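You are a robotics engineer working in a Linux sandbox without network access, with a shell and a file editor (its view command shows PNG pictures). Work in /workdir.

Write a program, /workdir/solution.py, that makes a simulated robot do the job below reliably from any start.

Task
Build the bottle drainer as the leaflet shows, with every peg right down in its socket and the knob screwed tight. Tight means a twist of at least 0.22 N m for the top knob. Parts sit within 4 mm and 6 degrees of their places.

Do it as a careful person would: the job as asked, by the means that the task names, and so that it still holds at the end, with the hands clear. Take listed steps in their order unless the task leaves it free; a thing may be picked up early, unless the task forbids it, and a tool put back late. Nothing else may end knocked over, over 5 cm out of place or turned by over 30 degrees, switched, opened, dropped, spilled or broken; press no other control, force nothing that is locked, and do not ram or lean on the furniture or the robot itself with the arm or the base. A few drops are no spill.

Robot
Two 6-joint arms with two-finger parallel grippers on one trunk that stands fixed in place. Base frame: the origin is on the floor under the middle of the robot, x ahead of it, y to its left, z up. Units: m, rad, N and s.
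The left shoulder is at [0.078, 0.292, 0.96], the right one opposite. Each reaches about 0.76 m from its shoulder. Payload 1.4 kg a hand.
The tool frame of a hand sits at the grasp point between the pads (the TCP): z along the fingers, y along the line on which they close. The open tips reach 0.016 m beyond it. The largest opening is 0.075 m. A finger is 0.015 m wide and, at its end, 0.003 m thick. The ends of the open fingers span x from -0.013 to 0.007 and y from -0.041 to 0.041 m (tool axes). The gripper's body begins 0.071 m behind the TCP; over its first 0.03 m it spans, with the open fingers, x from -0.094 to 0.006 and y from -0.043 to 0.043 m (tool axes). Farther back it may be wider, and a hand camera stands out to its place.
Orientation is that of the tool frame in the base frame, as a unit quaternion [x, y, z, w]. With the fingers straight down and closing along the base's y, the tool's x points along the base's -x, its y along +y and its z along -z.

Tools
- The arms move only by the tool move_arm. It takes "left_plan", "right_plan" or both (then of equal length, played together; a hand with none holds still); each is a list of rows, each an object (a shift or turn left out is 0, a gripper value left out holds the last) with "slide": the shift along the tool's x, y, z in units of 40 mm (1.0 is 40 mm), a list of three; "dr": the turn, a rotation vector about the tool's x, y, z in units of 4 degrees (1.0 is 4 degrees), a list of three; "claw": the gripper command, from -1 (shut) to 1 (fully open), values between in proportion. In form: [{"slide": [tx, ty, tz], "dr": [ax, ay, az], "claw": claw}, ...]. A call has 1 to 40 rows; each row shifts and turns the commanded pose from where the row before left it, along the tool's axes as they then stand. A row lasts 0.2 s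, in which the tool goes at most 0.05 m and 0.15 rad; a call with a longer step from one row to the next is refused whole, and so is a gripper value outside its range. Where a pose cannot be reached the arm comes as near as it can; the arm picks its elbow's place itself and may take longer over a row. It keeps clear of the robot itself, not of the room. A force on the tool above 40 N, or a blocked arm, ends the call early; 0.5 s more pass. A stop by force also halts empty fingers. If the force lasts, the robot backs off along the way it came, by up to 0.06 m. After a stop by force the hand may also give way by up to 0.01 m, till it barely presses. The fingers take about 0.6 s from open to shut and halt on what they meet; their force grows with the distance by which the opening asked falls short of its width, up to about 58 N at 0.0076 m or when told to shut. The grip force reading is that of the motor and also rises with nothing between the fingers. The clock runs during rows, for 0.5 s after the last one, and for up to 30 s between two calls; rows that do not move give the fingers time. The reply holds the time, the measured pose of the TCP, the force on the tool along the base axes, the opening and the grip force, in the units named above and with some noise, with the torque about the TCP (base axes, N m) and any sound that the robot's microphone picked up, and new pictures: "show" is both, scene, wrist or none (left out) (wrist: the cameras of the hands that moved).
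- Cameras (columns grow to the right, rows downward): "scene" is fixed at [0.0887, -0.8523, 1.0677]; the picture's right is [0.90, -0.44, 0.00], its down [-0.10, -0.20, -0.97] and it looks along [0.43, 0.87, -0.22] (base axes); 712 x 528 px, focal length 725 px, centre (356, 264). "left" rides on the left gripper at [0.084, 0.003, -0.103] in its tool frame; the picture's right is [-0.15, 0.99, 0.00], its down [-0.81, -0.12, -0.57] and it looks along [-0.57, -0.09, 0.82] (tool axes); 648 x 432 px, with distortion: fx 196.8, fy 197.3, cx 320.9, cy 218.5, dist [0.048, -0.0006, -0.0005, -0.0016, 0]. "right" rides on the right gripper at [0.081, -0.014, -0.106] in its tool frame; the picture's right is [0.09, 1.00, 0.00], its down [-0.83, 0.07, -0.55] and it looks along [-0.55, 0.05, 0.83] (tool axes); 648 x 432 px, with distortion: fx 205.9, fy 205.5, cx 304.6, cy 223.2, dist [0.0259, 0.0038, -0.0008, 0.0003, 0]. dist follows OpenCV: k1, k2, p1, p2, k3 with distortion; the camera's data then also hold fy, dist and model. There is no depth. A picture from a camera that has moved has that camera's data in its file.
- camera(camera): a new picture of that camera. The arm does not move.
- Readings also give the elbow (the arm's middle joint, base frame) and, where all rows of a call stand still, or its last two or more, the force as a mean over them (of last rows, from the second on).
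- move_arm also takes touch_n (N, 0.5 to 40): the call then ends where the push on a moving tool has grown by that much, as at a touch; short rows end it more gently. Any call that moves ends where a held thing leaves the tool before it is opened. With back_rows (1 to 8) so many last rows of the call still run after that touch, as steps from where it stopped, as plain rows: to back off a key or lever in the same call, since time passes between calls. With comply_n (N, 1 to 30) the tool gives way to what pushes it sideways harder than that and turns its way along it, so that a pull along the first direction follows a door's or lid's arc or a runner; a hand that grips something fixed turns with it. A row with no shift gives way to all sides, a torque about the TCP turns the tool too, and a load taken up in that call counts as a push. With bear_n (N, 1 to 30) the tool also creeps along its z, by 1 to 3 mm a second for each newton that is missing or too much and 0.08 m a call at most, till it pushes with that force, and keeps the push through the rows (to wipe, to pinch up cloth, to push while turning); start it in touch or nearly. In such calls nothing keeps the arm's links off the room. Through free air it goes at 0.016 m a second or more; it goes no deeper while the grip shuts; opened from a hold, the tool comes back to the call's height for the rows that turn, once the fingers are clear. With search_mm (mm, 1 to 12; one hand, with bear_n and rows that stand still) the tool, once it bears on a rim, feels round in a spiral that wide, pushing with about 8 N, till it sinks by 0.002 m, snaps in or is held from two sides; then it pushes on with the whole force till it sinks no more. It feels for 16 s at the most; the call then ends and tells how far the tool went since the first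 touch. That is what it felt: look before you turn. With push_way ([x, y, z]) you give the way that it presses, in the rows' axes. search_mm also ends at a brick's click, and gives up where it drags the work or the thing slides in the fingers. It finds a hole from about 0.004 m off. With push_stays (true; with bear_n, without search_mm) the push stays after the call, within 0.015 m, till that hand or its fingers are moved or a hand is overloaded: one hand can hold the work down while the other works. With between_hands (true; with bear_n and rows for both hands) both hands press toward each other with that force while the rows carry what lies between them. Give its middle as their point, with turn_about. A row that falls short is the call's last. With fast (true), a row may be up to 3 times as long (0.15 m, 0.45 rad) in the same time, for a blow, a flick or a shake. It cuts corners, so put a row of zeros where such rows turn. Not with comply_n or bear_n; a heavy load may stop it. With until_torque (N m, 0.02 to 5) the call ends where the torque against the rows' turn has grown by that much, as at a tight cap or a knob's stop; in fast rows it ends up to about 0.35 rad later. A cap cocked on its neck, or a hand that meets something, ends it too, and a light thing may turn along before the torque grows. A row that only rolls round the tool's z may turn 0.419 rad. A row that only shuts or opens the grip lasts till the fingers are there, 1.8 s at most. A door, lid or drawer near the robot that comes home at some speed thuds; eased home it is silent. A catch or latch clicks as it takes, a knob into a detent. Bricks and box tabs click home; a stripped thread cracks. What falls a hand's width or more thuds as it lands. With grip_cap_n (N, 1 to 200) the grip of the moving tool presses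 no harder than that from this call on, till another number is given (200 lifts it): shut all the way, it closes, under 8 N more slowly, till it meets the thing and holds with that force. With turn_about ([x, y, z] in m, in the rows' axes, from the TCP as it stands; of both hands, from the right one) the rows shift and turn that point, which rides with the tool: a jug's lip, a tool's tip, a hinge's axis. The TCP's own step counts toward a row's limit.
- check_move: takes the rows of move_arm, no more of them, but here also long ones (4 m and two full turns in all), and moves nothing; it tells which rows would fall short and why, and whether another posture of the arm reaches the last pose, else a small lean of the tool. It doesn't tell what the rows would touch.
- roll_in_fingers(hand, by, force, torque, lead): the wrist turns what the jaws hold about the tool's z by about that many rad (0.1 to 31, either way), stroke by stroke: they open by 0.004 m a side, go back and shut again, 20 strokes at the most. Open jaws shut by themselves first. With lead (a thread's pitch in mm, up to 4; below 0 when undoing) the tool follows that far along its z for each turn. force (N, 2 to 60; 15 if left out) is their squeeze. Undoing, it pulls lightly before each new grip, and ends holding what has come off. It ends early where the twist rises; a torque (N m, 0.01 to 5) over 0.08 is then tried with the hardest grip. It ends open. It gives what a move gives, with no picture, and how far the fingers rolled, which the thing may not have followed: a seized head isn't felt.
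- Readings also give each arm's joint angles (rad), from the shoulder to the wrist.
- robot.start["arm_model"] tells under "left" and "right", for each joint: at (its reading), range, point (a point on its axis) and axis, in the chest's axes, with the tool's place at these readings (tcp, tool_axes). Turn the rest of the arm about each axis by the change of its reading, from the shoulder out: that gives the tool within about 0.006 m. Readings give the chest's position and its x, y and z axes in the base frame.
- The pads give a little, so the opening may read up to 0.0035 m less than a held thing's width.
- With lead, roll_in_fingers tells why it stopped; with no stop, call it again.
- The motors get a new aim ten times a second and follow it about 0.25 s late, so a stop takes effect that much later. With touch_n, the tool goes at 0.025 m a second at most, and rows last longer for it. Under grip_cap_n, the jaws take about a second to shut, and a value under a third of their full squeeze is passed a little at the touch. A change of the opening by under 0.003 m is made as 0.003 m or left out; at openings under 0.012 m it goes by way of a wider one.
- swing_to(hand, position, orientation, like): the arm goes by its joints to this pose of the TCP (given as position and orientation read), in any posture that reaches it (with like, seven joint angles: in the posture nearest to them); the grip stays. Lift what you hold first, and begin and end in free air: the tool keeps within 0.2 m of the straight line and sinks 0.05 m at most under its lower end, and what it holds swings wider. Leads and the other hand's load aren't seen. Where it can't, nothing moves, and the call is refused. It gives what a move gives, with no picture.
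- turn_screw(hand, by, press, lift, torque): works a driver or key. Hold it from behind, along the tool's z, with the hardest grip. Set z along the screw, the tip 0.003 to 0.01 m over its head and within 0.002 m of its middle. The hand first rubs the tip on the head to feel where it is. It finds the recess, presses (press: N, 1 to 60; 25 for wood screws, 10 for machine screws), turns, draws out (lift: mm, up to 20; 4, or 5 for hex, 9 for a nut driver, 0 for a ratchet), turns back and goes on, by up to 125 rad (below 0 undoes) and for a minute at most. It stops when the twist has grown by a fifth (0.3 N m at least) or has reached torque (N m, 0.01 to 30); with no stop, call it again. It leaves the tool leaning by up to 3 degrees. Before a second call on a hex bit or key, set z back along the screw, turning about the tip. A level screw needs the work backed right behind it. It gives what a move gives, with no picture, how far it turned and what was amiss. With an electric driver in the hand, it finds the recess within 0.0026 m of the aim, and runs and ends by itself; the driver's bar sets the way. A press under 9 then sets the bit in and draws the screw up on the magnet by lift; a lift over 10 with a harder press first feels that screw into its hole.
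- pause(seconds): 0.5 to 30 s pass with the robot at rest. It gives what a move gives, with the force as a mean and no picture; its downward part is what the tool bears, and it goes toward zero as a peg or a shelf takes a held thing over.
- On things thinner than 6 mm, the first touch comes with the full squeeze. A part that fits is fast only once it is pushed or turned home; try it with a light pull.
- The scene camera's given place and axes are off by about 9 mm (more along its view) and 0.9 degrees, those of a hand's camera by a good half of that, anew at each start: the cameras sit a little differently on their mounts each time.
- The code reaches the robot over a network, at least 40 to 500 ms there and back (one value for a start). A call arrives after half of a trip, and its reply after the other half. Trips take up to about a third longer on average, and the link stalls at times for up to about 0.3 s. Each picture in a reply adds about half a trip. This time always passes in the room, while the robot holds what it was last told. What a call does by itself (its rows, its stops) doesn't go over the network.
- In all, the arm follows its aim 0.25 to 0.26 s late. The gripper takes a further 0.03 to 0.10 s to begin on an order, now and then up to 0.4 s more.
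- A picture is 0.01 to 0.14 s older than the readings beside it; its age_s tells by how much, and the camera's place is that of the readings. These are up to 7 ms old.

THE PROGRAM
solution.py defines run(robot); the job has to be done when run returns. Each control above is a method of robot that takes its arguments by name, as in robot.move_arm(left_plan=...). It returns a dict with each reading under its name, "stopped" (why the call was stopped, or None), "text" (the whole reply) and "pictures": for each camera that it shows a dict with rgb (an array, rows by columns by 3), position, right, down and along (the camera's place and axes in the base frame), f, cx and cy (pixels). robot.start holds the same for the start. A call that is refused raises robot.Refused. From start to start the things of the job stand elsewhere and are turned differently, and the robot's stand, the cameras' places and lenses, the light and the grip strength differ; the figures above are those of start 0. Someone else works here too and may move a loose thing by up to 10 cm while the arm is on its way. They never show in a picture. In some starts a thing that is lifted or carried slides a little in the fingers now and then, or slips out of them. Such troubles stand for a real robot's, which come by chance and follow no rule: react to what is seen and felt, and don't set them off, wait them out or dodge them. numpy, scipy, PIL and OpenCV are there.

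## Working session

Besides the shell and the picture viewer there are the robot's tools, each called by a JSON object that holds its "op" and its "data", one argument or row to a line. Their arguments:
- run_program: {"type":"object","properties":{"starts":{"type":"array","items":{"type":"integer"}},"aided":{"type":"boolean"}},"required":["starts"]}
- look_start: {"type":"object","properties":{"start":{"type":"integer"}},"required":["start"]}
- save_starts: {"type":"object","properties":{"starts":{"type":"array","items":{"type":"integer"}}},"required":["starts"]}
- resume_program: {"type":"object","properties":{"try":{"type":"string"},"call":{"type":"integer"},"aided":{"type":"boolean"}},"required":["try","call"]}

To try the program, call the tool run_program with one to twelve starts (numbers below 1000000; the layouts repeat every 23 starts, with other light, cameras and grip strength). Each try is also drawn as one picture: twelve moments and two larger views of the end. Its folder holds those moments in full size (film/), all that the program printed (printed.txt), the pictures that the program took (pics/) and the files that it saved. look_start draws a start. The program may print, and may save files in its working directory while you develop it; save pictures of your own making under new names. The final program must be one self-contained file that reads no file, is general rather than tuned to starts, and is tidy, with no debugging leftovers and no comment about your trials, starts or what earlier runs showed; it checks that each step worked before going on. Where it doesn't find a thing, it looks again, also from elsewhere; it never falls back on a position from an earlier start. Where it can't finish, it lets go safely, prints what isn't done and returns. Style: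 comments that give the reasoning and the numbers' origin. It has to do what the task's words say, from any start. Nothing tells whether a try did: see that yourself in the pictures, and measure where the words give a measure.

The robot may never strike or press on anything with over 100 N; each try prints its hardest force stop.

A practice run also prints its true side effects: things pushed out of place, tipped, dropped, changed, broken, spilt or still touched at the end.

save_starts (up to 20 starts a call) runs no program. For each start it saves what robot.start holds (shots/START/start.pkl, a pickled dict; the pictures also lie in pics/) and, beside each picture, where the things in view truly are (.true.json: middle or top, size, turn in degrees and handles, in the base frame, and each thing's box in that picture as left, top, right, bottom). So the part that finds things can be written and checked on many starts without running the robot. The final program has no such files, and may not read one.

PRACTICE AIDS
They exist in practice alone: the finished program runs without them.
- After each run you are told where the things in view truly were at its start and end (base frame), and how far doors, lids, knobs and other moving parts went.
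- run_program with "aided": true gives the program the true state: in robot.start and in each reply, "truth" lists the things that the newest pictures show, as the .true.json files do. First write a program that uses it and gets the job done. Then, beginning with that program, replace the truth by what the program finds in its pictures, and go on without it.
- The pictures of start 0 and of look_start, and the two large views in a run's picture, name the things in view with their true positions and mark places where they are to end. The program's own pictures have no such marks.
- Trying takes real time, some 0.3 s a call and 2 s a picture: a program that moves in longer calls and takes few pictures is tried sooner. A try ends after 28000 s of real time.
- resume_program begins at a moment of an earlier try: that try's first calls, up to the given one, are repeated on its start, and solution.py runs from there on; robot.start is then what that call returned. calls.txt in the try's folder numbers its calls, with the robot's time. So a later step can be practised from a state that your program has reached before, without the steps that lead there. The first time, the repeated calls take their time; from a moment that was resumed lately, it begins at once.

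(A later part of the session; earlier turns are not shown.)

```bash
cd /workdir && cat src/85_handle.py
```

```text
# ---------------------------------------------------------------- taking and fitting parts

WAYS = np.arange(30, 390, 15) * DEG     # the ways round a part; every fourth has the pads on a hexagon's flats

# How each part is taken: the height of the grasp point, its width there, its weight in N, and the
# least, best and greatest pitch of the hand against its axis. A pitched hand lets the post pass
# the gripper's body and gives the camera a view from the side.
Grip = collections.namedtuple('Grip', 'height width weight pitches')
GRIPS = {'peg': Grip(99 * MM, 13 * MM, 0.15, (10, 20, 70)),
         'spacer': Grip(45 * MM, 32 * MM, 0.3, (30, 45, 65)),
         'knob': Grip(24 * MM, 33.4 * MM, 0.3, (15, 35, 70)),
         'dish': Grip(178 * MM, 16 * MM, 0.0, (25, 40, 70)),
         **{name: Grip(48 * MM, 28 * MM, 1.8, (30, 50, 65)) for name in MOUTHS}}
SLACK = 15 * MM         # how much wider than a part the fingers open
ABOVE = 45 * MM         # from this far above its grasp the hand comes straight down
LIFTS = np.array([shift(z * EZ) for z in (0, ABOVE / 2, ABOVE)])


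class Seat:
    """Where a part belongs: its pose on the parent, and how far above that it first meets the parent."""

    def __init__(self, name, parent, local, entry):
        self.name, self.parent, self.local, self.entry = name, parent, local, entry
        self.period = 4 if name in MOUTHS else 1        # of the ways round, every so many fit
        self.sweep = 5 if name == 'knob' and entry else 0       # and by so many it is then turned in
        self.part = None

    def pose(self, level):
        """The part's pose at this height above where it first meets the parent."""
        return rigid(self.parent.pose() @ self.local @ shift(self.entry * EZ)) @ shift(level * EZ)

    @property
    def depth(self):
        return self.entry * norm(self.parent.pose()[:3, 0])

    def offset(self, thing):
        """Where a part's foot is, seen from where it first meets the parent."""
        return apply(inv(self.pose(0)), thing.pose()[:3, 3])

    def put(self, thing, yaw, proud):
        self.part = thing
        thing.put(self.parent, self.local @ pose(rot(yaw * EZ), proud * EZ), np.zeros(6))
        sigma = spread(0.3, 4 if self.entry else 0.15, 0.7, 2.5 * (thing.name in MOUTHS))
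        thing.belief.loosen(thing.at, adjoint(pose(self.local[:3, :3])) * sigma)

    @property
    def proud(self):
        """How far its part is from being right down."""
        return self.offset(self.part)[2] + self.depth

    def push(self, force):
        T = self.pose(0)
        return wrench(-force * T[:3, 2], T[:3, 3])

    def costs(self, space, grips):
        """For each grip (the hand's pose on the part), turned in 24 steps, how hard it is to fit the part."""
        levels = np.array([self.pose(z) for z in (0, 30 * MM, -min(self.depth, 42 * MM))])
        cost = space.cost(levels @ hinge(2, WAYS - WAYS[0])[:, None] @ grips[:, None, None])
        return np.max([np.roll(cost, k, 1) for k in range(self.sweep + 1)], axis=0)


Option = collections.namedtuple('Option', 'cost arm thing grip seat')


class Fitter(Crew):
    """Takes parts and fits them to their seats."""

    def opening(self, name):
        return GRIPS[name].width * self.table.scale + SLACK

    def grips(self, name):
        """The hand's poses on a part, by kind and by way round, and what speaks against each."""
        least, best, most = GRIPS[name].pitches
        # Holding a broad part with only the fingers' ends gains some reach.
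        pitch, short = np.array(list(itertools.product(
            range(least, most + 1, 5), (0, 1) if GRIPS[name].width > 20 * MM else (0,)))).T[..., None]
        poses = shift(GRIPS[name].height * self.table.scale * EZ) @ slant(WAYS, pitch * DEG)
        poses[..., 3] -= 9 * MM * short[..., None] * poses[..., 2]
        askew = {'dish': (0, np.inf, np.inf, np.inf), **dict.fromkeys(MOUTHS, (0, 0.7, np.inf, 0.7))}.get(name, 0)
        return poses, ((pitch - best) / 30) ** 2 + 0.7 * short + np.resize(askew, len(WAYS))

    def taking(self, arm, thing, ignore=()):
        """How hard each grip is to reach on a thing where it is."""
        grips, against = self.grips(thing.name)
        space = Space(self.scene, arm, self.opening(thing.name), [thing, *ignore], alone=True)
        return against + space.cost(LIFTS @ rigid(thing.pose()) @ grips[:, :, None])

    def options(self, things, seats, ignore=()):
        """For each seat, the easiest way to bring one of these things to it."""
        grips, best = self.grips(things[0].name)[0], {}
        for arm in self.arms:
            taking = np.array([self.taking(arm, thing, ignore) for thing in things])
            space = Space(self.scene, arm, self.opening(things[0].name), [*things, *ignore], alone=True)
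            for seat in seats if np.isfinite(taking.min()) else ():
                fitting = seat.costs(space, grips[:, 0]).reshape(len(grips), -1, seat.period).min(1)
                cost = taking + np.tile(fitting, len(WAYS) // seat.period) + 0.3 * self.parked(arm)
                k, i, j = np.unravel_index(cost.argmin(), cost.shape)
                if seat not in best or cost.min() < best[seat].cost:
                    best[seat] = Option(cost.min(), arm, things[k], grips[i, j], seat)
        return [best.get(seat, Option(np.inf, None, None, None, seat)) for seat in seats]

    def grasp(self, arm, thing, grip, way_in=EZ):
        """Comes down on a thing, guided by the hand's camera, and shuts the fingers on it."""
        def hand_at(lift):
            return shift(lift * way_in) @ rigid(thing.pose()) @ grip

        self.park(self.other(arm))
        self.go(arm, arm.hand.solve(hand_at(ABOVE)), self.opening(thing.name))
        self.confirm(arm, thing, hand_at)
        arm.way_out = arm.hand.pose()
        arm.slide(hand_at(0), free=True)
        self.close_in(arm, thing, hand_at)

    def confirm(self, arm, thing, hand_at):
        planned = hand_at(0)
        view = self.look(arm)
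        if not self.scene.located(thing) or self.scene.shows(view, thing, 0.3) is False \
                or norm((hand_at(0) - planned)[:3, 3]) > 10 * MM or norm(rotvec(hand_at(0) @ inv(planned))) > 0.2:
            raise Trouble(f'the {thing.name} is not where it was')

    def close_in(self, arm, thing, hand_at):
        """Shuts the fingers once a picture shows them to stand right."""
        for _ in range(5):
            self.confirm(arm, thing, hand_at)
            log(1, '   at grasp', ((inv(hand_at(0)) @ arm.hand.pose())[:3, 3] * 1e3).round(1))
            if norm((hand_at(0) - arm.hand.pose())[:3, 3]) < 3.5 * MM:
                return self.shut(arm, thing)
            arm.slide(hand_at(12 * MM), free=True)
            arm.slide(hand_at(0), free=True)
        raise Trouble(f'the hand does not settle on the {thing.name}')

    def shut(self, arm, thing):
        arm.jaws(0)
        log(1, '   shut', arm.hand.gap, round(GRIPS[thing.name].width * self.table.scale, 4))
        if not self.holds(arm, thing):
            raise Trouble(f'the fingers missed the {thing.name}')

    def holds(self, arm, thing):
        # The pads give by up to 3.5 mm, and a hub is 4 mm wider over its corners.
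        return abs(arm.hand.gap - GRIPS[thing.name].width * self.table.scale) < 5 * MM

    def take(self, arm, thing, grip, way_out=EZ):
        self.grasp(arm, thing, grip, way_out)
        root = self.scene.root(thing)
        thing.pass_to(arm.hand)
        # Shutting fingers bring a part to their middle and set its axis along their pads.
        T, point = thing.local, GRIPS[thing.name].height * self.table.scale * EZ
        R = swing(T[:3, 2], T[:3, 2] * [1, 0, 1]) @ T[:3, :3]
        if thing.name in MOUTHS:
            R = R @ rot(wrap(np.arctan2(R[1, 1], R[1, 0]), 60 * DEG) * EZ)
        thing.local = pose(R, apply(T, point) * [1, 0, 1] - R @ point)
        thing.loosen(np.r_[mm(0.5, 0.5, 0.3), 0.6 * DEG, 2 * DEG, 0.6 * DEG], pivot=np.zeros(3))
        self.scene.belief.loosen(thing.at, np.r_[0, 0, 0, 3 * DEG * R[:, 2]][:, None] * (thing.name in MOUTHS))
        if root is not thing:
            root.loosen(spread(2, 0, 0, 2))
        arm.bear(GRIPS[thing.name].weight * self.table.scale ** 3)
        arm.way_out = shift(ABOVE * way_out) @ arm.hand.pose()
        self.back_off(arm)
        self.watch(arm, thing)

    def watch(self, arm, thing):
        """Looks how a part sits in the fingers, and at whatever else is in view."""
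        if not self.holds(arm, thing):
            raise Trouble(f'the {thing.name} slipped out of the fingers')
        thing.loosen(np.r_[mm(0.2, 0.1, 0.2), 0.1 * DEG, (1.5 if thing.name == 'peg' else 0.4) * DEG, 0.1 * DEG], pivot=np.zeros(3))
        return self.look(arm)

    def enter(self, arm, thing, seat):
        """Brings a held part over its seat, lines it up by eye and leads it in.

        The arm comes to rest a millimetre or two off, by chance, so a part that lands on the rim is
        lifted and tried again. Gives a function that tells the hand's pose for each level of the part.
        """
        def hand_at(level, twist=0.0):
            return seat.pose(level) @ turn((way + twist) * EZ) @ inv(thing.in_parent())

        def sinks(level, twist=0.0):
            arm.slide(hand_at(level, twist), 2.5 * MM)
            log(1, '   in', (seat.offset(thing) * 1e3).round(1), (rotvec(inv(seat.pose(0) @ turn(way * EZ)) @ rigid(thing.pose())) / DEG).round(1), arm.force)
            return seat.offset(thing)[2] < level + 4.5 * MM and norm(seat.offset(thing)[:2]) < 4.5 * MM

        space = Space(self.scene, arm, self.opening(thing.name), [thing])
        cost = seat.costs(space, inv(thing.in_parent())[None])[0, ::seat.period]
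        if np.isinf(cost.min()):
            raise Trouble(f"the {thing.name} can't be fitted as it sits in the fingers")
        way = WAYS[cost.argmin() * seat.period] - WAYS[0]
        self.park(self.other(arm))
        self.go(arm, arm.hand.solve(hand_at(30 * MM)))
        self.watch(arm, thing)
        log(1, '   at 30', (seat.offset(thing) * 1e3).round(1))
        arm.way_out = hand_at(30 * MM)
        for attempt in range(8):
            arm.slide(hand_at(10 * MM), 4 * MM, free=True)
            if attempt % 2 == 0:
                self.scene.root(seat.parent).loosen(spread(1, 0, 0, 1) * (attempt > 0))
                self.watch(arm, thing)
            log(1, '   at 10', (seat.offset(thing) * 1e3).round(1))
            if seat.entry < 10 * MM or sinks(-8 * MM):
                break
        else:
            raise Trouble(f'the {thing.name} does not go in')
        if thing.name in MOUTHS and seat.entry:
            taper = (HEX_TOP - POST) * self.table.scale
            for twist in (0, 0, 4, -4, 8, -8, 13, -13, 19, -19):
                if sinks(taper - 10 * MM, twist * DEG):
                    way += twist * DEG
                    break
                sinks(taper + 10 * MM)
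            else:
                raise Trouble(f'the {thing.name} does not pass onto the hexagon')
        return hand_at

    def press_home(self, arm, thing, seat, hand_at):
        """Pushes a peg in, harder and harder, till it is down and goes no farther."""
        level = seat.offset(thing)[2]
        if level > 7 * MM - seat.depth:
            arm.slide(hand_at(5 * MM - seat.depth), 3 * MM, wrenches=seat.push(4))
        # The 3 mm add up to 10 N to the force; from about 30 N on the peg pivots between the pads.
        for force in (7, 10, 13, 16, 19, 22):
            level = seat.offset(thing)[2]
            arm.slide(hand_at(level - 3 * MM), MM, wrenches=seat.push(force))
            log(1, '   push', force, (seat.offset(thing) * 1e3).round(1), round(seat.depth * 1e3, 1), (arm.force @ seat.pose(0)[:3, :3]).round(1))
            if norm(seat.offset(thing)[:2]) > 7 * MM:
                break
            if force > 7 and level - MM < seat.offset(thing)[2] < 2.5 * MM - seat.depth:
                break

    def lower(self, arm, thing, seat, hand_at):
        """Leads a part down the post as far as the open hand has room."""
        levels = np.linspace(-min(30 * MM, seat.depth), -seat.depth, 50)
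        q = arm.hand.solve(np.array([hand_at(level) for level in levels]))
        space = Space(self.scene, arm, self.opening(thing.name), [thing])
        barred = (arm.hand.leeway(q) < 0.03) | ~(space.clearance(np.nan_to_num(q)) > 4 * MM)
        arm.slide(hand_at(levels[max(0, np.argmax(np.r_[barred, True]) - 1)]))
        log(1, '   lowered', (seat.offset(thing) * 1e3).round(1), round(seat.depth * 1e3, 1), arm.force)

    def release(self, arm, thing, seat, proud=0.0):
        """Lets a part go in its seat, looks how it has settled, and draws the hand off it."""
        T, axis = inv(seat.pose(0)) @ rigid(thing.pose()), seat.pose(0)[:3, 2]
        arm.bear(0)
        arm.way_out = shift(max(ABOVE, -20 * MM - T[2, 3]) * axis) @ arm.hand.pose()
        seat.put(thing, heading(T) - wrap(heading(T), 60 * DEG), proud)
        arm.jaws(self.opening(thing.name))
        self.scene.root(thing).loosen(spread(1.5, 0, 0, 1.5))
        view = self.look(arm)
        log(1, '   proud', round(seat.proud * 1e3, 1), self.scene.shows(view, thing))
        compare(self)
        self.back_off(arm)
        return view
```

```bash
cd /workdir && cat src/88_turn.py src/90_main.py
```

```text
# ---------------------------------------------------------------- turning the knob and the dish
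# The hand can't point straight down at the post's height, so it can't turn the knob by its wrist
# alone: the whole hand swings round the post instead.

STROKE = 120 * DEG      # about the most that an arm can swing round the post
STILL = np.zeros(3)
TIGHT = 0.5             # N m: the 0.22 asked for, and twice the 0.13 that the joints' friction can feign
NEAREST = 0.46          # with its middle no nearer than this x, the dish is clear of the table's edge


class Turner(Fitter):
    """Screws the knob, and turns or shifts the whole drainer to bring a seat within easy reach."""

    def arc(self, T, spin, move=STILL, steps=None):
        """The poses of something that goes round the post by spin while the post shifts by move."""
        k = np.linspace(0, 1, steps or 2 + int(abs(spin) / 0.11 + norm(move) / 0.005))
        foot = shift(self.dish.pose()[:3, 3])
        about = foot @ hinge(2, k * spin) @ inv(foot)
        about[:, :3, 3] += k[:, None] * move
        return about @ T[..., None, :, :]

    def plan_swing(self, handle, spin, move=STILL):
        """The arm and the grip on the handle that suit a swing best, and the share of it that they manage."""
        grips, plans = self.grips(handle.name)[0], []
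        for arm in self.arms:
            taking = self.taking(arm, handle) + 0.3 * self.parked(arm)
            space = Space(self.scene, arm, self.opening(handle.name), self.scene.group(self.dish), alone=True)
            for share in (1, 0.75, 0.5, 0.3):
                poses = self.arc(rigid(handle.pose()) @ grips, share * spin, share * move, 5)
                cost = taking + space.cost(np.concatenate([LIFTS[-1] @ poses[:, :, -1:], poses], axis=2))
                plans.append((cost.min() - 4 * np.log(share), arm, grips.reshape(-1, 4, 4)[cost.argmin()], share))
        cost, arm, grip, share = min(plans, key=lambda plan: plan[0])
        log(1, '   swing plan', handle.name, round(spin / DEG), move, arm.name, round(cost, 1), share, round(np.arccos(-grip[2, 2]) / DEG))
        if np.isinf(cost):
            raise Trouble(f"no hand can swing the {handle.name}")
        return arm, grip, share

    def let_go(self, arm, handle, spins):
        """Opens the fingers after a swing, and finds by which of these angles the dish has turned."""
        arm.jaws(self.opening(handle.name))
        view, yaw = arm.view(), heading(self.dish.in_parent())
        self.dish.loosen(spread(3, 0, 0, 0))
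        for hub in (self.scene.green, self.scene.red):
            if hub.parent is self.dish and len(spins) > 1:
                hub.loosen(spread(0.3, 0, 0.3, 2))      # the play on the hexagon
        self.scene.likeliest(view, self.dish, spins, lambda spin: self.dish.face(yaw + spin, 5 * DEG), 15)
        view = self.look(arm, view)
        log(1, '   turned', round(wrap(heading(self.dish.in_parent()) - yaw, 2 * np.pi) / DEG), self.dish.pose()[:2, 3])
        compare(self)
        return view

    def swing(self, arm, spin, move, wrenches):
        """Swings a hand that grips the drainer on its axis; the dish goes where the hand goes."""
        start = arm.hand.pose()
        held = apply(inv(start), [*self.dish.pose()[:2, 3], start[2, 3]])
        try:
            arm.follow(self.arc(start, spin, move)[1:], wrenches=wrenches)
        finally:
            arm.way_out = LIFTS[-1] @ arm.hand.pose()
        log(1, '   swung', arm.force, arm.torque, arm.hand.gap)
        return (apply(arm.hand.pose(), held) - apply(start, held)) * [1, 1, 0]

    def start_knob(self, arm, knob, seat, hand_at):
        """Presses the knob on the stud and turns it; then tries with a light pull whether it has caught."""
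        arm.slide(hand_at(MM), 2.5 * MM)
        arm.slide(hand_at(-MM), MM, wrenches=seat.push(3))
        log(1, '   on stud', (seat.offset(knob) * 1e3).round(1), arm.force)
        self.swing(arm, -seat.sweep * 15 * DEG, STILL, seat.push(4))
        level = seat.offset(knob)[2]
        arm.slide(shift(8 * MM * EZ) @ arm.hand.pose(), 2 * MM)
        log(1, '   pulled', round((seat.offset(knob)[2] - level) * 1e3, 1), arm.force)
        if seat.offset(knob)[2] > level + 4 * MM:
            raise Trouble('the knob has not caught the thread')

    def tighten(self, seat):
        """Screws the knob down stroke by stroke, till it is so tight that the dish turns along."""
        knob = seat.part
        arm, grip, share = self.plan_swing(knob, -STROKE)
        spin, levels = -share * STROKE, []
        self.grasp(arm, knob, grip)
        while True:
            slipped = self.swing(arm, spin, STILL, seat.push(2))
            twist = arm.torque[2]
            knob.loosen(spread(0.1, 1, 0, 0))
            if twist > 0.25:
                self.dish.local = shift(slipped) @ self.dish.local
            self.let_go(arm, knob, np.linspace(0, spin, 13 if twist > 0.25 else 1))
            levels.append(seat.proud)
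            log(1, '   knob', len(levels), round(seat.proud * 1e3, 1), twist)
            if twist > TIGHT:
                break
            # The thread takes it down by 1.25 mm a turn, through the 8 mm of the stud.
            if len(levels) * -spin > 10 * 2 * np.pi:
                raise Trouble('the knob does not get tight')
            arm.follow(self.arc(rigid(knob.pose()) @ grip, spin)[-2::-1], free=True)
            arm.way_out = LIFTS[-1] @ arm.hand.pose()
            self.close_in(arm, knob, lambda lift: shift(lift * EZ) @ rigid(knob.pose()) @ grip)
        self.back_off(arm)
        if seat.proud > 3.5 * MM:
            raise Trouble('the knob is stuck above the red hub')

    def shove(self, handle, spin, move):
        """Turns the drainer clockwise, which keeps the knob tight, and shifts it."""
        arm, grip, share = self.plan_swing(handle, spin, move)
        self.grasp(arm, handle, grip)
        # On the table it resists with about 7 N or 0.7 N m; a pull upward takes some of that away.
        lift = 0 if handle.name in MOUTHS else 7
        drag = unit(np.r_[move, 0.1 * spin])
        load = wrench(5 * drag[:3] + lift * EZ, arm.hand.pose()[:3, 3] + share * move / 2, 0.5 * drag[3] * EZ)
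        self.dish.local = shift(self.swing(arm, share * spin, share * move, load)) @ self.dish.local
        self.let_go(arm, handle, np.linspace(share * spin, 0, 1 + int(abs(share * spin) / (10 * DEG))))
        self.back_off(arm)

    def free_moves(self):
        """The shifts of the dish, toward the robot or aside, for which there is room."""
        scene, here = self.scene, self.dish.pose()[:3, 3]
        solids = merge(t.shape.placed(t.pose()) for t in scene.known() if not t.rides_on(self.dish))
        rim = carry(self.dish.pose(), np.c_[RIM * Shape.ring(48) + 0.022 * EZ, np.full(48, 3 * MM)])
        least = min(8 * MM, gaps(rim, solids, 0.03).min())
        for way in Shape.ring(16)[4:13]:
            for move in way * np.arange(0.02, 0.15, 0.02)[:, None]:
                if (here + move)[0] < min(NEAREST, here[0] - MM) or gaps(rim + [*move, 0], solids, 0.03).min() < least:
                    break
                yield move

    def better_place(self, things, seats, cost):
        """A turn (for pegs) or shift of the drainer after which the next part is much easier to fit, or None."""
        if things[0].name == 'peg':
            changes = [(-spin, STILL) for spin in np.arange(30, 360, 30) * DEG]
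        else:
            changes = [(0.0, move) for move in self.free_moves()]
        moved = [Seat(s.name, self.table, inv(self.table.pose()) @ self.arc(s.pose(-s.depth), *change, 2)[1], s.depth)
                 for change in changes for s in seats]
        costs = np.reshape([o.cost for o in self.options(things, moved, self.scene.group(self.dish))], (-1, len(seats)))
        merit = [np.exp(-c - 0.2 * abs(spin) - 12 * norm(move)).sum() * (c.min() < cost - 1)
                 for c, (spin, move) in zip(costs, changes)]
        log(1, '   better place', np.round(merit, 2))
        return changes[np.argmax(merit)] if any(merit) else None
# ---------------------------------------------------------------- the job

DOWN_ENOUGH = 2.8 * MM      # 4 mm are allowed, and the pictures tell a part's height to about 1 mm


class Job(Turner):
    """Works through the leaflet's steps; each step goes on from whatever state a mishap has left."""

    def __init__(self, robot):
        super().__init__(robot)
        scene = self.scene
        self.stack = {part: Seat(part.name, self.dish, shift((BOSS + k * STACK) * EZ), POST - BOSS - k * STACK)
                      for k, part in enumerate([scene.green, scene.spacer, scene.red, scene.knob])}
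        self.sockets = {hub: [Seat('peg', hub, T @ shift(-SOCKET * EZ), SOCKET) for T in MOUTHS[hub.name]]
                        for hub in (scene.green, scene.red)}
        self.spots = []     # places on the table from which parts were taken
        self.home = None    # where the dish is meant to stand

    def steps(self):
        def part(thing):
            return [(f'fit the {thing.name}', lambda: self.fill([self.stack[thing]], 1))]

        def pegs(hub):
            return [(f'fit peg {n} in the {hub.name}', functools.partial(self.fill, self.sockets[hub], n))
                    for n in range(1, 7)]

        scene = self.scene
        return [('raise the hands', self.wake), ('look over the table', self.survey), ('find the post', self.find_key),
                *part(scene.green), *pegs(scene.green), *part(scene.spacer), *part(scene.red), *part(scene.knob),
                ('screw the knob tight', lambda: self.tighten(self.stack[scene.knob])), *pegs(scene.red)]

    def held(self):
        return next(((arm, t) for arm in self.arms for t in self.scene.things if t.parent is arm.hand), None)

    def loose(self, name):
        return [t for t in self.scene.things if t.name == name and not t.rides_on(self.dish)]

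    def in_the_way(self, pegs):
        """Those of the pegs that keep the hands from a part that comes later."""
        for part, seat in reversed(self.stack.items()):
            if part.parent is self.table:
                (now,), (free,) = self.options([part], [seat], [self.dish]), self.options([part], [seat], [self.dish, *pegs])
                log(1, '   way', part.name, round(now.cost, 1), round(free.cost, 1))
                if now.cost > free.cost + 2:
                    space = Space(self.scene, free.arm, self.opening(part.name))
                    balls = space.spheres(free.arm.hand.solve(LIFTS @ rigid(part.pose()) @ free.grip))
                    return [p for p in pegs if gaps(balls, p.shape.placed(p.pose()), 0.03).min() < 12 * MM]
        return []

    def fetch(self, seats):
        """Takes a part for one of these seats, after turning or shifting the drainer if need be."""
        scene = self.scene
        for moves_left in range(4, -1, -1):
            self.seek([self.dish])
            self.seek(self.loose(seats[0].name))
            things = [t for t in self.loose(seats[0].name) if scene.located(t)]
            if seats[0].name == 'peg':
                things = self.in_the_way(things) or things
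            options = self.options(things, seats)
            best = min(options, key=lambda option: option.cost)
            log(1, '   costs', [round(o.cost, 1) for o in options], best.arm and (best.arm.name, round(np.arccos(-best.grip[2, 2]) / DEG)))
            change = moves_left and best.cost > 1.6 and self.better_place(things, seats, best.cost)
            if not change:
                break
            spin, move = change
            here = self.dish.pose()[:3, 3]
            if self.home is None or move.any() or norm(self.home - here) > 0.025:
                self.home = here + move
            handle = next(t for t in (scene.knob, scene.red, self.dish) if t.rides_on(self.dish))
            self.shove(handle, max(spin, -STROKE), (self.home - here) * [1, 1, 0])
        if np.isinf(best.cost):
            raise Trouble(f'no hand can bring the {things[0].name} to its seat')
        if best.thing.parent is self.table:
            self.spots.append(best.thing.in_parent())
        self.take(best.arm, best.thing, best.grip)

    def easiest(self, arm, thing, seats):
        space = Space(self.scene, arm, self.opening(thing.name), [thing], alone=True)
        return min(seats, key=lambda seat: seat.costs(space, inv(thing.in_parent())[None])[0, ::seat.period].min())

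    def fill(self, seats, count):
        """Fits one more part, unless so many of these seats are filled already, and checks that all are down."""
        free = [seat for seat in seats if not seat.part]
        if len(seats) - len(free) < count:
            if not self.held():
                self.fetch(free)
            arm, thing = self.held()
            seat = self.easiest(arm, thing, free)
            finish = {'peg': self.press_home, 'knob': self.start_knob}.get(thing.name, self.lower)
            finish(arm, thing, seat, self.enter(arm, thing, seat))
            self.release(arm, thing, seat, seat.entry * (thing.name == 'knob'))

    def recover(self):
        """Frees the hands after a mishap; a part that is still held stays held."""
        for arm in self.arms:
            thing = next((t for t in self.scene.things if t.parent is arm.hand), None)
            if thing and not self.holds(arm, thing):
                thing.parent = thing = None
                arm.bear(0)
            if not thing and arm.opening == 0:
                arm.jaws(min(OPEN, arm.hand.gap + SLACK))
            self.back_off(arm)

    def persist(self, what, step, attempts=6):
        """Tries a step till it works."""
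        for attempt in range(attempts):
            try:
                keep(self, '%03d' % DBG['calls'])
                self.recover()
                step()
                log(1, 'done', what, DBG['t'])
                return True
            except (Trouble, np.linalg.LinAlgError) as why:
                print(f'Trying to {what}: {why}.')
                log(1, 'TROUBLE', what, why, 'P', DBG['n'], 'c', DBG['calls'], traceback.format_exc()[-400:])
        return False

    def clear_away(self):
        for arm in self.arms:
            self.park(arm)


def run(robot):
    robot = Spy(robot)  # dev
    job = Job(robot)
    steps = job.steps()
    while steps and job.persist(*steps[0]):
        steps.pop(0)
    job.persist('clear the hands away', job.clear_away)
    print('Not done: ' + '; '.join(what for what, _ in steps) if steps else 'The drainer is built.')
```

```bash
cd /workdir && cat src/70_arm.py src/75_space.py src/80_job.py
```

```text
# ---------------------------------------------------------------- driving an arm

class Trouble(Exception):
    """A step went otherwise than planned."""


def wrench(force, point, torque=(0, 0, 0)):
    """A force through a point, and a torque, as force and moment about the base's origin."""
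    return np.r_[force, np.cross(point, force) + torque]


class Arm:
    """Leads a hand through true postures, making up for its errors, friction and softness.

    Each motor is a spring between its aim and its angle. So the aim has to lead by the friction,
    and by the give under any force that the hand is to exert; what it leads by beyond that tells
    the force that the hand meets.
    """

    # How far a moving motor trails its aim (rad), how much that grows for each N m of the arm's
    # weight, and how it scatters: all from the readings after many free moves.
    FRICTION = np.array([4.3, 3.7, 9.4, 10.2, 8.4, 6.5]) * 1e-3
    BEARING = np.array([0, 0.3, 0, 0, 0, 0])
    SCATTER = np.array([1.2, 2.7, 2.2, 2.7, 2.7, 2.7]) * 1e-3
    ROW = 0.044, 0.14       # m and rad: a little under what move_arm allows in a row

    def __init__(self, robot, belief, name, side):
        self.robot, self.name, self.side, self.hand = robot, name, side, Hand(belief, side)
        # What the aim has to make up for: friction, a slow drift of the TCP, and the weight in the hand.
        self.trim = Belief()
        self.friction = self.trim.add(0.15 * self.FRICTION, self.FRICTION)
        self.drift, self.weight = self.trim.add(mm(0.4, 0.4, 0.4)), self.trim.add([0])
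        self.aim, self.give, self.opening = self.motors(robot.start), np.zeros(6), OPEN
        self.read(robot.start)
        self.camera = Camera(self.hand, robot.start['pictures'][name])
        self.way_out = None     # the pose to which the hand can safely back off from a tight place

    def motors(self, reply):
        """The motors' angles; they come rounded to 0.1 degree, and the TCP's reading refines them."""
        q = np.delete(reply[f'{self.name}_joint angles'], 2)
        F = frames(self.side, q)
        J = jacobian(self.side, F)[:3]
        return q + J.T @ np.linalg.solve(J @ J.T + 0.02 * np.eye(3), reply[f'{self.name}_position'] - F[6][:3, 3])

    def leads(self, q):
        """Each motor's friction in a posture, and its lag for each unit of drift and of weight."""
        F = frames(self.side, q)
        J = jacobian(self.side, F)
        return np.c_[np.diag(1 + self.BEARING * np.abs(weight_torques(self.side, F))),
                     damped_inverse(J)[:, :3], J[2] / STIFFNESS]

    def read(self, reply):
        motors = self.motors(reply)
        self.trim.loosen(self.drift, 0.2 * MM * np.eye(3))
        give = self.give + self.leads(motors)[:, self.weight] @ self.trim.x[self.weight]
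        self.hand.moved(motors, np.tanh((self.aim - motors) / 0.002), STIFFNESS * give)
        self.hand.gap = max(0.0, reply[f'{self.name}_finger_gap'])
        self.force, self.torque = (np.array(reply[f'{self.name}_ft_{k}']) for k in ('force', 'torque'))

    def bear(self, weight):
        """Takes up a load of about this weight, or none."""
        self.trim.forget(self.weight)
        self.trim.x[self.weight] = weight
        self.trim.loosen(self.weight, 0.3 * weight * np.eye(1))

    def relax(self):
        """Sets the aim to where the arm is; after a stop this also makes the aim known again."""
        self.aim, self.give = np.clip(self.hand.motors, LOW + 0.01, HIGH - 0.01), np.zeros(6)
        T = fk(self.side, self.aim)
        try:
            self.read(self.robot.swing_to(hand=self.name, position=T[:3, 3].tolist(),
                                          orientation=Rotation.from_matrix(T[:3, :3]).as_quat().tolist(),
                                          like=np.insert(self.aim, 2, 0).tolist()))
        except self.robot.Refused as why:
            print(f'The {self.name} arm could not be set to its reading: {why}')

    def aims(self, path, wrenches):
        """The aims that take the hand through these postures while it exerts these wrenches."""
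        at, ways, x = self.hand.q, None, self.trim.x
        for q, load in zip(path, np.broadcast_to(wrenches, (len(path), 6))):
            leads = self.leads(q)
            friction, drift, weight = (leads[:, k] @ x[k] for k in (self.friction, self.drift, self.weight))
            if ways is None:
                ways = np.clip((self.aim - self.hand.motors - self.give - drift - weight) / friction, -1, 1)
            # A joint that hardly has to move keeps the lead that it has.
            at, ways = q, np.sign(q - at) + (ways - np.sign(q - at)) * np.exp(-np.abs(q - at) / 0.0015)
            self.give = load @ screws(self.side, frames(self.side, q)) / STIFFNESS
            ahead = ways * friction + weight + self.give
            sag = self.hand.flex(self.hand.motors_for(q, 1), STIFFNESS * (weight + self.give))
            motors = self.hand.motors_for(q - sag + Hand.PLAY * np.tanh(ahead / 0.002))
            yield np.clip(motors + ahead + drift, LOW - [0, 0, 0.1, 0, 0, 0] + 0.008, HIGH - 0.008)

    def rows(self, start, end):
        """The rows of move_arm from one aim to the next."""
        for n in itertools.count(1):
            T = fk(self.side, np.linspace(start, end, n + 1))
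            steps = [(D[:3, 3], rotvec(D)) for D in inv(T[:-1]) @ T[1:]]
            if np.all(norm(np.array(steps)) < self.ROW):
                return [{'slide': (p / 0.04).tolist(), 'dr': (r / (4 * DEG)).tolist()} for p, r in steps]

    def play(self, path, wrenches=np.zeros(6), opening=None, free=False):
        """Runs through true postures. A move in free air also shows how great the friction is now."""
        rows = []
        for aim in self.aims(path, wrenches):
            rows += self.rows(self.aim, aim)
            self.aim = aim
        rows.append({'slide': [0, 0, 0]})
        if opening is not None:
            self.opening, rows[0]['claw'] = opening, float(2 * opening / OPEN - 1)
        for first in range(0, len(rows), 40):
            reply = self.robot.move_arm(**{f'{self.name}_plan': rows[first:first + 40]})
            self.read(reply)
            if reply['stopped'] or 'out of reach' in reply['text']:
                self.relax()
                raise Trouble(f'the {self.name} arm stopped short ({reply["stopped"] or "out of reach"})')
        if free:
            last = path[-1] - path[max(0, len(path) - 4)]
            self.learn(np.sign(last) * (np.abs(last) > 0.003))

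    def learn(self, ways):
        """Updates the trim after a free move that ended going these ways; a joint at rest tells little."""
        leads = self.leads(self.hand.motors)
        resting = (ways == 0) * 0.7 * (leads[:, self.friction] @ self.FRICTION)
        jitter = 0.6 * MM * leads[:, self.drift]
        leads[:, self.friction] *= ways
        log(3, 'LAG', self.side, *self.hand.motors.round(3), *ways, *((self.aim - self.hand.motors) * 1e3).round(1), self.hand.gap, *(leads @ self.trim.x * 1e3).round(1), *(self.trim.x[6:9] * 1e3).round(1), self.trim.x[9].round(2))
        self.trim.measure(leads, self.aim - self.hand.motors,
                          np.diag(self.SCATTER ** 2 + resting ** 2) + jitter @ jitter.T)

    def follow(self, poses, **how):
        path = self.hand.solve(poses)
        if self.hand.leeway(path).min() < -0.03:
            raise Trouble(f"the way is beyond the {self.name} arm's reach")
        self.play(path, **how)

    def slide(self, T, step=6 * MM, **how):
        """Goes straight to a pose, about this far in each row."""
        start = self.hand.pose()
        move, spin = T[:3, 3] - start[:3, 3], rotvec(T @ inv(start))
        n = int(np.ceil((norm(move) + 0.1 * norm(spin)) / step + 1e-6))
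        self.follow(np.array([pose(rot(k * spin) @ start[:3, :3], start[:3, 3] + k * move)
                              for k in np.arange(1, n + 1) / n]), **how)

    def jaws(self, opening):
        """Opens or shuts the fingers, with the arm bearing on nothing."""
        self.play([self.hand.q] * 3, opening=opening)

    def view(self):
        return View(self.robot.camera(camera=self.name)['pictures'][self.name], self.camera)


# ---------------------------------------------------------------- planning moves

DOWN = turn(np.pi * EY)     # the hand pointing straight down, with its camera toward the robot


def slant(bearing, pitch):
    """The hand turned to a bearing, with its fingers raised forward from straight down by pitch."""
    return hinge(2, bearing) @ hinge(1, -np.asarray(pitch)) @ DOWN


class Space:
    """The room that one arm has, with its fingers so far open and with what it holds."""

    MARGIN = 18 * MM        # on the way from one place to another
    LEEWAY = 0.05           # rad kept from the joints' limits

    def __init__(self, scene, arm, opening=None, ignore=(), alone=False):
        self.hand = arm.hand
        things = [t for t in scene.known() if t not in ignore]
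        other = next(c for c in scene.cameras if c is not arm.camera)
        limbs = [Limb(other.hand, k, s) for k, s in [*LINKS.items(), (6, other.shape), (6, other.hand.shape)]]
        self.solids = merge([BODY, *(limb.shape.placed(limb.pose(), 15 * MM) for limb in limbs if not alone),
                             *(t.shape.placed(t.pose()) for t in things if t.base is not arm.hand)])
        gap = max(arm.hand.gap, arm.opening) if opening is None else opening
        held = [carry(inv(arm.hand.pose()) @ t.pose(), t.shape.balls) for t in things if t.base is arm.hand]
        self.balls = np.vstack([hand_shape(int(round(gap / MM))).balls, arm.camera.shape.balls, *held])
        # Until the table has been surveyed, the arm stays above the height of the post.
        self.floor = scene.table.height + (0 if scene.surveyed else 0.245)

    def spheres(self, q):
        F = frames(self.hand.side, q)
        return np.concatenate([carry(F[6], self.balls), *(carry(F[k], s.balls) for k, s in LINKS.items())], axis=-2)

    def clearance(self, q):
        B = self.spheres(q)
        return np.minimum(gaps(B, self.solids, 0.03), B[..., 2] - B[..., 3] - self.floor).min(-1)

    def cost(self, poses, least=0.0):
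        """Rates rows of poses that belong together: the nearer a limit or a thing the worse, inf if barred."""
        q = self.hand.solve(poses)
        ok, cost = leeway(q).min(-1) > 0, np.full(q.shape[:-2], np.inf)
        if ok.any():
            q = q[ok]
            room, clear, stretched = self.hand.leeway(q).min(-1), self.clearance(q).min(-1), stretch(q).max(-1)
            twisted = norm(q[:, 0, 4:] - [np.pi / 2, 0]) ** 2
            cramped = np.exp(-np.maximum(clear, 0) / 0.006)
            cost[ok] = np.where((room > self.LEEWAY) & (clear > least),
                                0.25 * twisted + 2 * np.exp(-room / 0.1) + 3 * stretched + 10 * stretched ** 2
                                + 3 * cramped + 6 * cramped ** 4, np.inf)
        return cost

    def route(self, goal):
        """Postures along a clear way to a posture: the shortest through a net of raised stopovers."""
        start, rng = self.hand.q, np.random.default_rng(0)
        ends = np.array([start, goal])
        at_ends = self.clearance(ends)
        # Beyond the work stand the leaflet, bottles and a wall: no stopover lies farther out than need be.
        farthest = max(0.56, norm(self.spheres(ends)[..., :2] - shoulder(self.hand.side)[:2]).max() + 0.02)

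        def between(a, b, step):
            return np.linspace(a, b, 2 + int(norm((b - a) * LEVER) / step))[1:]

        def clear(q):
            # Near either end there is only as much room as that end leaves.
            need = (at_ends - 2 * MM + 0.15 * norm((q[:, None] - ends) * LEVER)).min(1)
            return self.clearance(q) > np.minimum(need, self.MARGIN)

        for count, scatter in ((0, 0), (60, 0.12), (200, 0.35)):
            stops = start + np.clip(rng.uniform(-0.2, 1.2, (count, 1)), 0, 1) * (goal - start)
            stops += rng.uniform(0, 3 * scatter, (count, 2)) @ [[0, -1, 0, 0.5, 0, 0], [0, -0.3, -1, 0.8, 0, 0]]
            stops += rng.normal(0, scatter, (count, 6)) * [0.6, 0.3, 0.3, 1, 1, 1]
            stops = stops[self.hand.leeway(stops) > self.LEEWAY]
            out = norm(self.spheres(stops)[..., :2] - shoulder(self.hand.side)[:2]).max(1, initial=0)
            nodes = np.vstack([ends, stops[clear(stops) & (out < farthest)]])
            length, passed = norm((nodes[:, None] - nodes) * LEVER) + 0.03, set()
            for _ in range(150):
                total, towards = dijkstra(length, indices=1, return_predecessors=True)
                if np.isinf(total[0]):
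                    break
                legs = [(0, towards[0])]
                while legs[-1][1] != 1:
                    legs.append((legs[-1][1], towards[legs[-1][1]]))
                for a, b in legs:
                    if (a, b) not in passed and not clear(between(nodes[a], nodes[b], 0.01)).all():
                        length[a, b] = length[b, a] = np.inf
                        break
                    passed.add((a, b))
                else:
                    path = np.vstack([start, *(between(nodes[a], nodes[b], 0.035) for a, b in legs)])
                    return np.vstack([path[1:-1], path[-1] + 0.3 * (path[-2] - path[-1]), goal])
        raise Trouble('there is no clear way for the arm')

    def viewpoint(self, camera, point, distance, pitch, aside=0.0):
        """A posture from which the camera sees a point, as near to the view asked for as can be."""
        to_point = point - shoulder(self.hand.side)
        turned, tilted, farther, skewed = np.array(list(itertools.product(
            np.arange(-60, 61, 20) * DEG, np.arange(-30, 46, 15) * DEG, (1, 1.25, 1.6, 2.1), (-0.5, 0, 0.5)))).T
        T = slant(np.arctan2(to_point[1], to_point[0]) + aside + turned, pitch + tilted)
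        # The part of the picture that the fingers leave free lies a little off the tool's z.
        sight = distance * farther[:, None] * unit([-0.22, 0, 0.97] + skewed[:, None] * EY)
        T[:, :3, 3] = point - (T[:, :3, :3] @ (camera.mount[:3, 3] + sight)[..., None])[..., 0]
        cost = self.cost(T[:, None], self.MARGIN) + 2 * turned ** 2 + 3 * tilted ** 2 + 3 * np.log(farther) + skewed ** 2
        planes, bounds = self.solids
        for k in np.argsort(cost)[:np.isfinite(cost).sum()]:
            eye = apply(T[k], camera.mount[:3, 3])
            short = (point - eye) * (1 - 0.06 / norm(point - eye))
            if not hidden(short[None], (planes @ shift(eye), bounds - [*eye, 0]))[0]:
                return self.hand.solve(T[k])
        raise Trouble('there is no place to look from')


# ---------------------------------------------------------------- looking about

class Crew:
    """Both arms and what their cameras have shown."""

    # Views that together cover an arm's half of the table: x, y, the hand's pitch and its turn aside.
    SURVEY = (0.42, 0.42, 10, 0), (0.62, 0.46, 20, -30), (0.68, 0.2, 50, 25), (0.6, 0.04, 20, 0), (0.42, 0.12, 15, -25)

    def __init__(self, robot):
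        self.scene = Scene()
        self.table, self.dish = self.scene.table, self.scene.dish
        self.arms = [Arm(robot, self.scene.belief, name, side) for name, side in (('left', -1), ('right', 1))]
        self.scene.cameras = [arm.camera for arm in self.arms]

    def other(self, arm):
        return self.arms[arm is self.arms[0]]

    def nearest(self, point):
        return sorted(self.arms, key=lambda arm: norm(point - shoulder(arm.side)))

    @staticmethod
    def rest(arm):
        """The posture in which an arm waits: drawn in, high, and turned away from the work."""
        return arm.hand.solve(shift((0.27, -0.47 * arm.side, 1.03)) @ slant(-0.7 * arm.side, 25 * DEG))

    def parked(self, arm):
        return norm((self.rest(arm) - arm.hand.q) * LEVER) < 0.04

    def park(self, arm):
        if not self.parked(arm):
            arm.play(Space(self.scene, arm).route(self.rest(arm)), free=True)

    def go(self, arm, q, opening=None):
        space = Space(self.scene, arm, None if opening is None else max(opening, arm.opening))
        arm.play(space.route(q), opening=opening, free=True)

    @staticmethod
    def back_off(arm):
        if arm.way_out is not None:
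            T, arm.way_out = arm.way_out, None
            arm.slide(T, free=True)

    def look(self, arm, view=None):
        view = view or arm.view()
        T0 = arm.hand.pose()  # dev
        self.scene.update(view)
        trace(self, arm, view, T0)
        return view

    def look_at(self, arm, point, distance, pitch, aside=0.0):
        self.park(self.other(arm))
        self.go(arm, Space(self.scene, arm).viewpoint(arm.camera, np.array(point), distance, pitch, aside))
        return self.look(arm)

    def wake(self):
        """Lifts both hands above the post's height."""
        for arm in self.arms:
            arm.relax()
            x, y, z = arm.hand.pose()[:3, 3]
            bearing = arm.side * arm.hand.q[0]
            up = arm.hand.solve(shift((x, y, max(z, 1.02))) @ slant(bearing, np.arange(10, 70, 10) * DEG))
            arm.play(np.linspace(arm.hand.q, up[np.argmax(arm.hand.leeway(up) > 0.1)], 7), opening=OPEN)

    def survey(self):
        """Looks over the whole table from above. This also measures the errors of arms and cameras."""
        scene, fingers, taken = self.scene, finger_outline(OPEN), []
        prior = scene.belief.P.copy()
        for arm in self.arms:
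            self.park(self.other(arm))
            for x, y, pitch, aside in self.SURVEY:
                point = np.array([x, -arm.side * y, self.table.height])
                self.go(arm, Space(scene, arm).viewpoint(arm.camera, point, 0.36, pitch * DEG, arm.side * aside * DEG))
                view = arm.view()
                T0 = arm.hand.pose()  # dev
                Fit(scene.belief, view, [Limb(arm.hand, 6, fingers)], [])
                scene.update(view)
                trace(self, arm, view, T0)
                taken.append((arm, view, [(a.hand.motors, a.hand.drive) for a in self.arms]))
        # The first pictures were fitted from poor guesses; go through them all again from the good one.
        scene.belief.P = prior
        for thing in scene.things:
            if thing.parent is self.table:
                thing.loosen(STANDING)
        for arm, view, postures in taken:
            for a, posture in zip(self.arms, postures):
                a.hand.moved(*posture)
            T0 = arm.hand.pose()  # dev
            fit = Fit(scene.belief, view, [Limb(arm.hand, 6, fingers)], [])
            log(2, '   fingers', round(fit.score, 2), (scene.belief.x[arm.camera.at] * 1e3).round(1))
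            scene.update(view)
            trace(self, arm, view, T0)

    def seek(self, things):
        """Looks for any one of these things: where it was last, then over the whole table from three angles."""
        last = [(*t.pose()[:2, 3], 25, aside) for t in things[:1] if t.parent for aside in (0, 40)]
        table = [(x, side * y, pitch + raised, turned - side * aside) for raised, turned in ((0, 0), (15, 45), (15, -45))
                 for side in (1, -1) for x, y, pitch, aside in self.SURVEY]
        for x, y, pitch, aside in last + table:
            if any(self.scene.located(t) for t in things):
                return
            point = np.array([x, y, self.table.height])
            self.look_at(self.nearest(point)[0], point, 0.3, pitch * DEG, aside * DEG)
        raise Trouble(f"the {things[0].name} can't be found")

    def find_key(self):
        """Finds which way the post's hexagon faces, from its edges in a close view."""
        for thing in [self.dish, *self.scene.racks]:
            self.seek([thing])
        self.scene.surveyed = True
        point = apply(self.dish.pose(), 0.13 * EZ)
        view = self.look_at(self.nearest(point)[0], point, 0.14, 45 * DEG)
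        if not self.scene.shows(view, self.dish):
            raise Trouble('the dish is not where it was')
        self.dish.shape = KEYED_DISH
        self.scene.likeliest(view, self.dish, np.arange(0, 60, 10) * DEG, lambda yaw: self.dish.face(yaw, 10 * DEG), 0)
```

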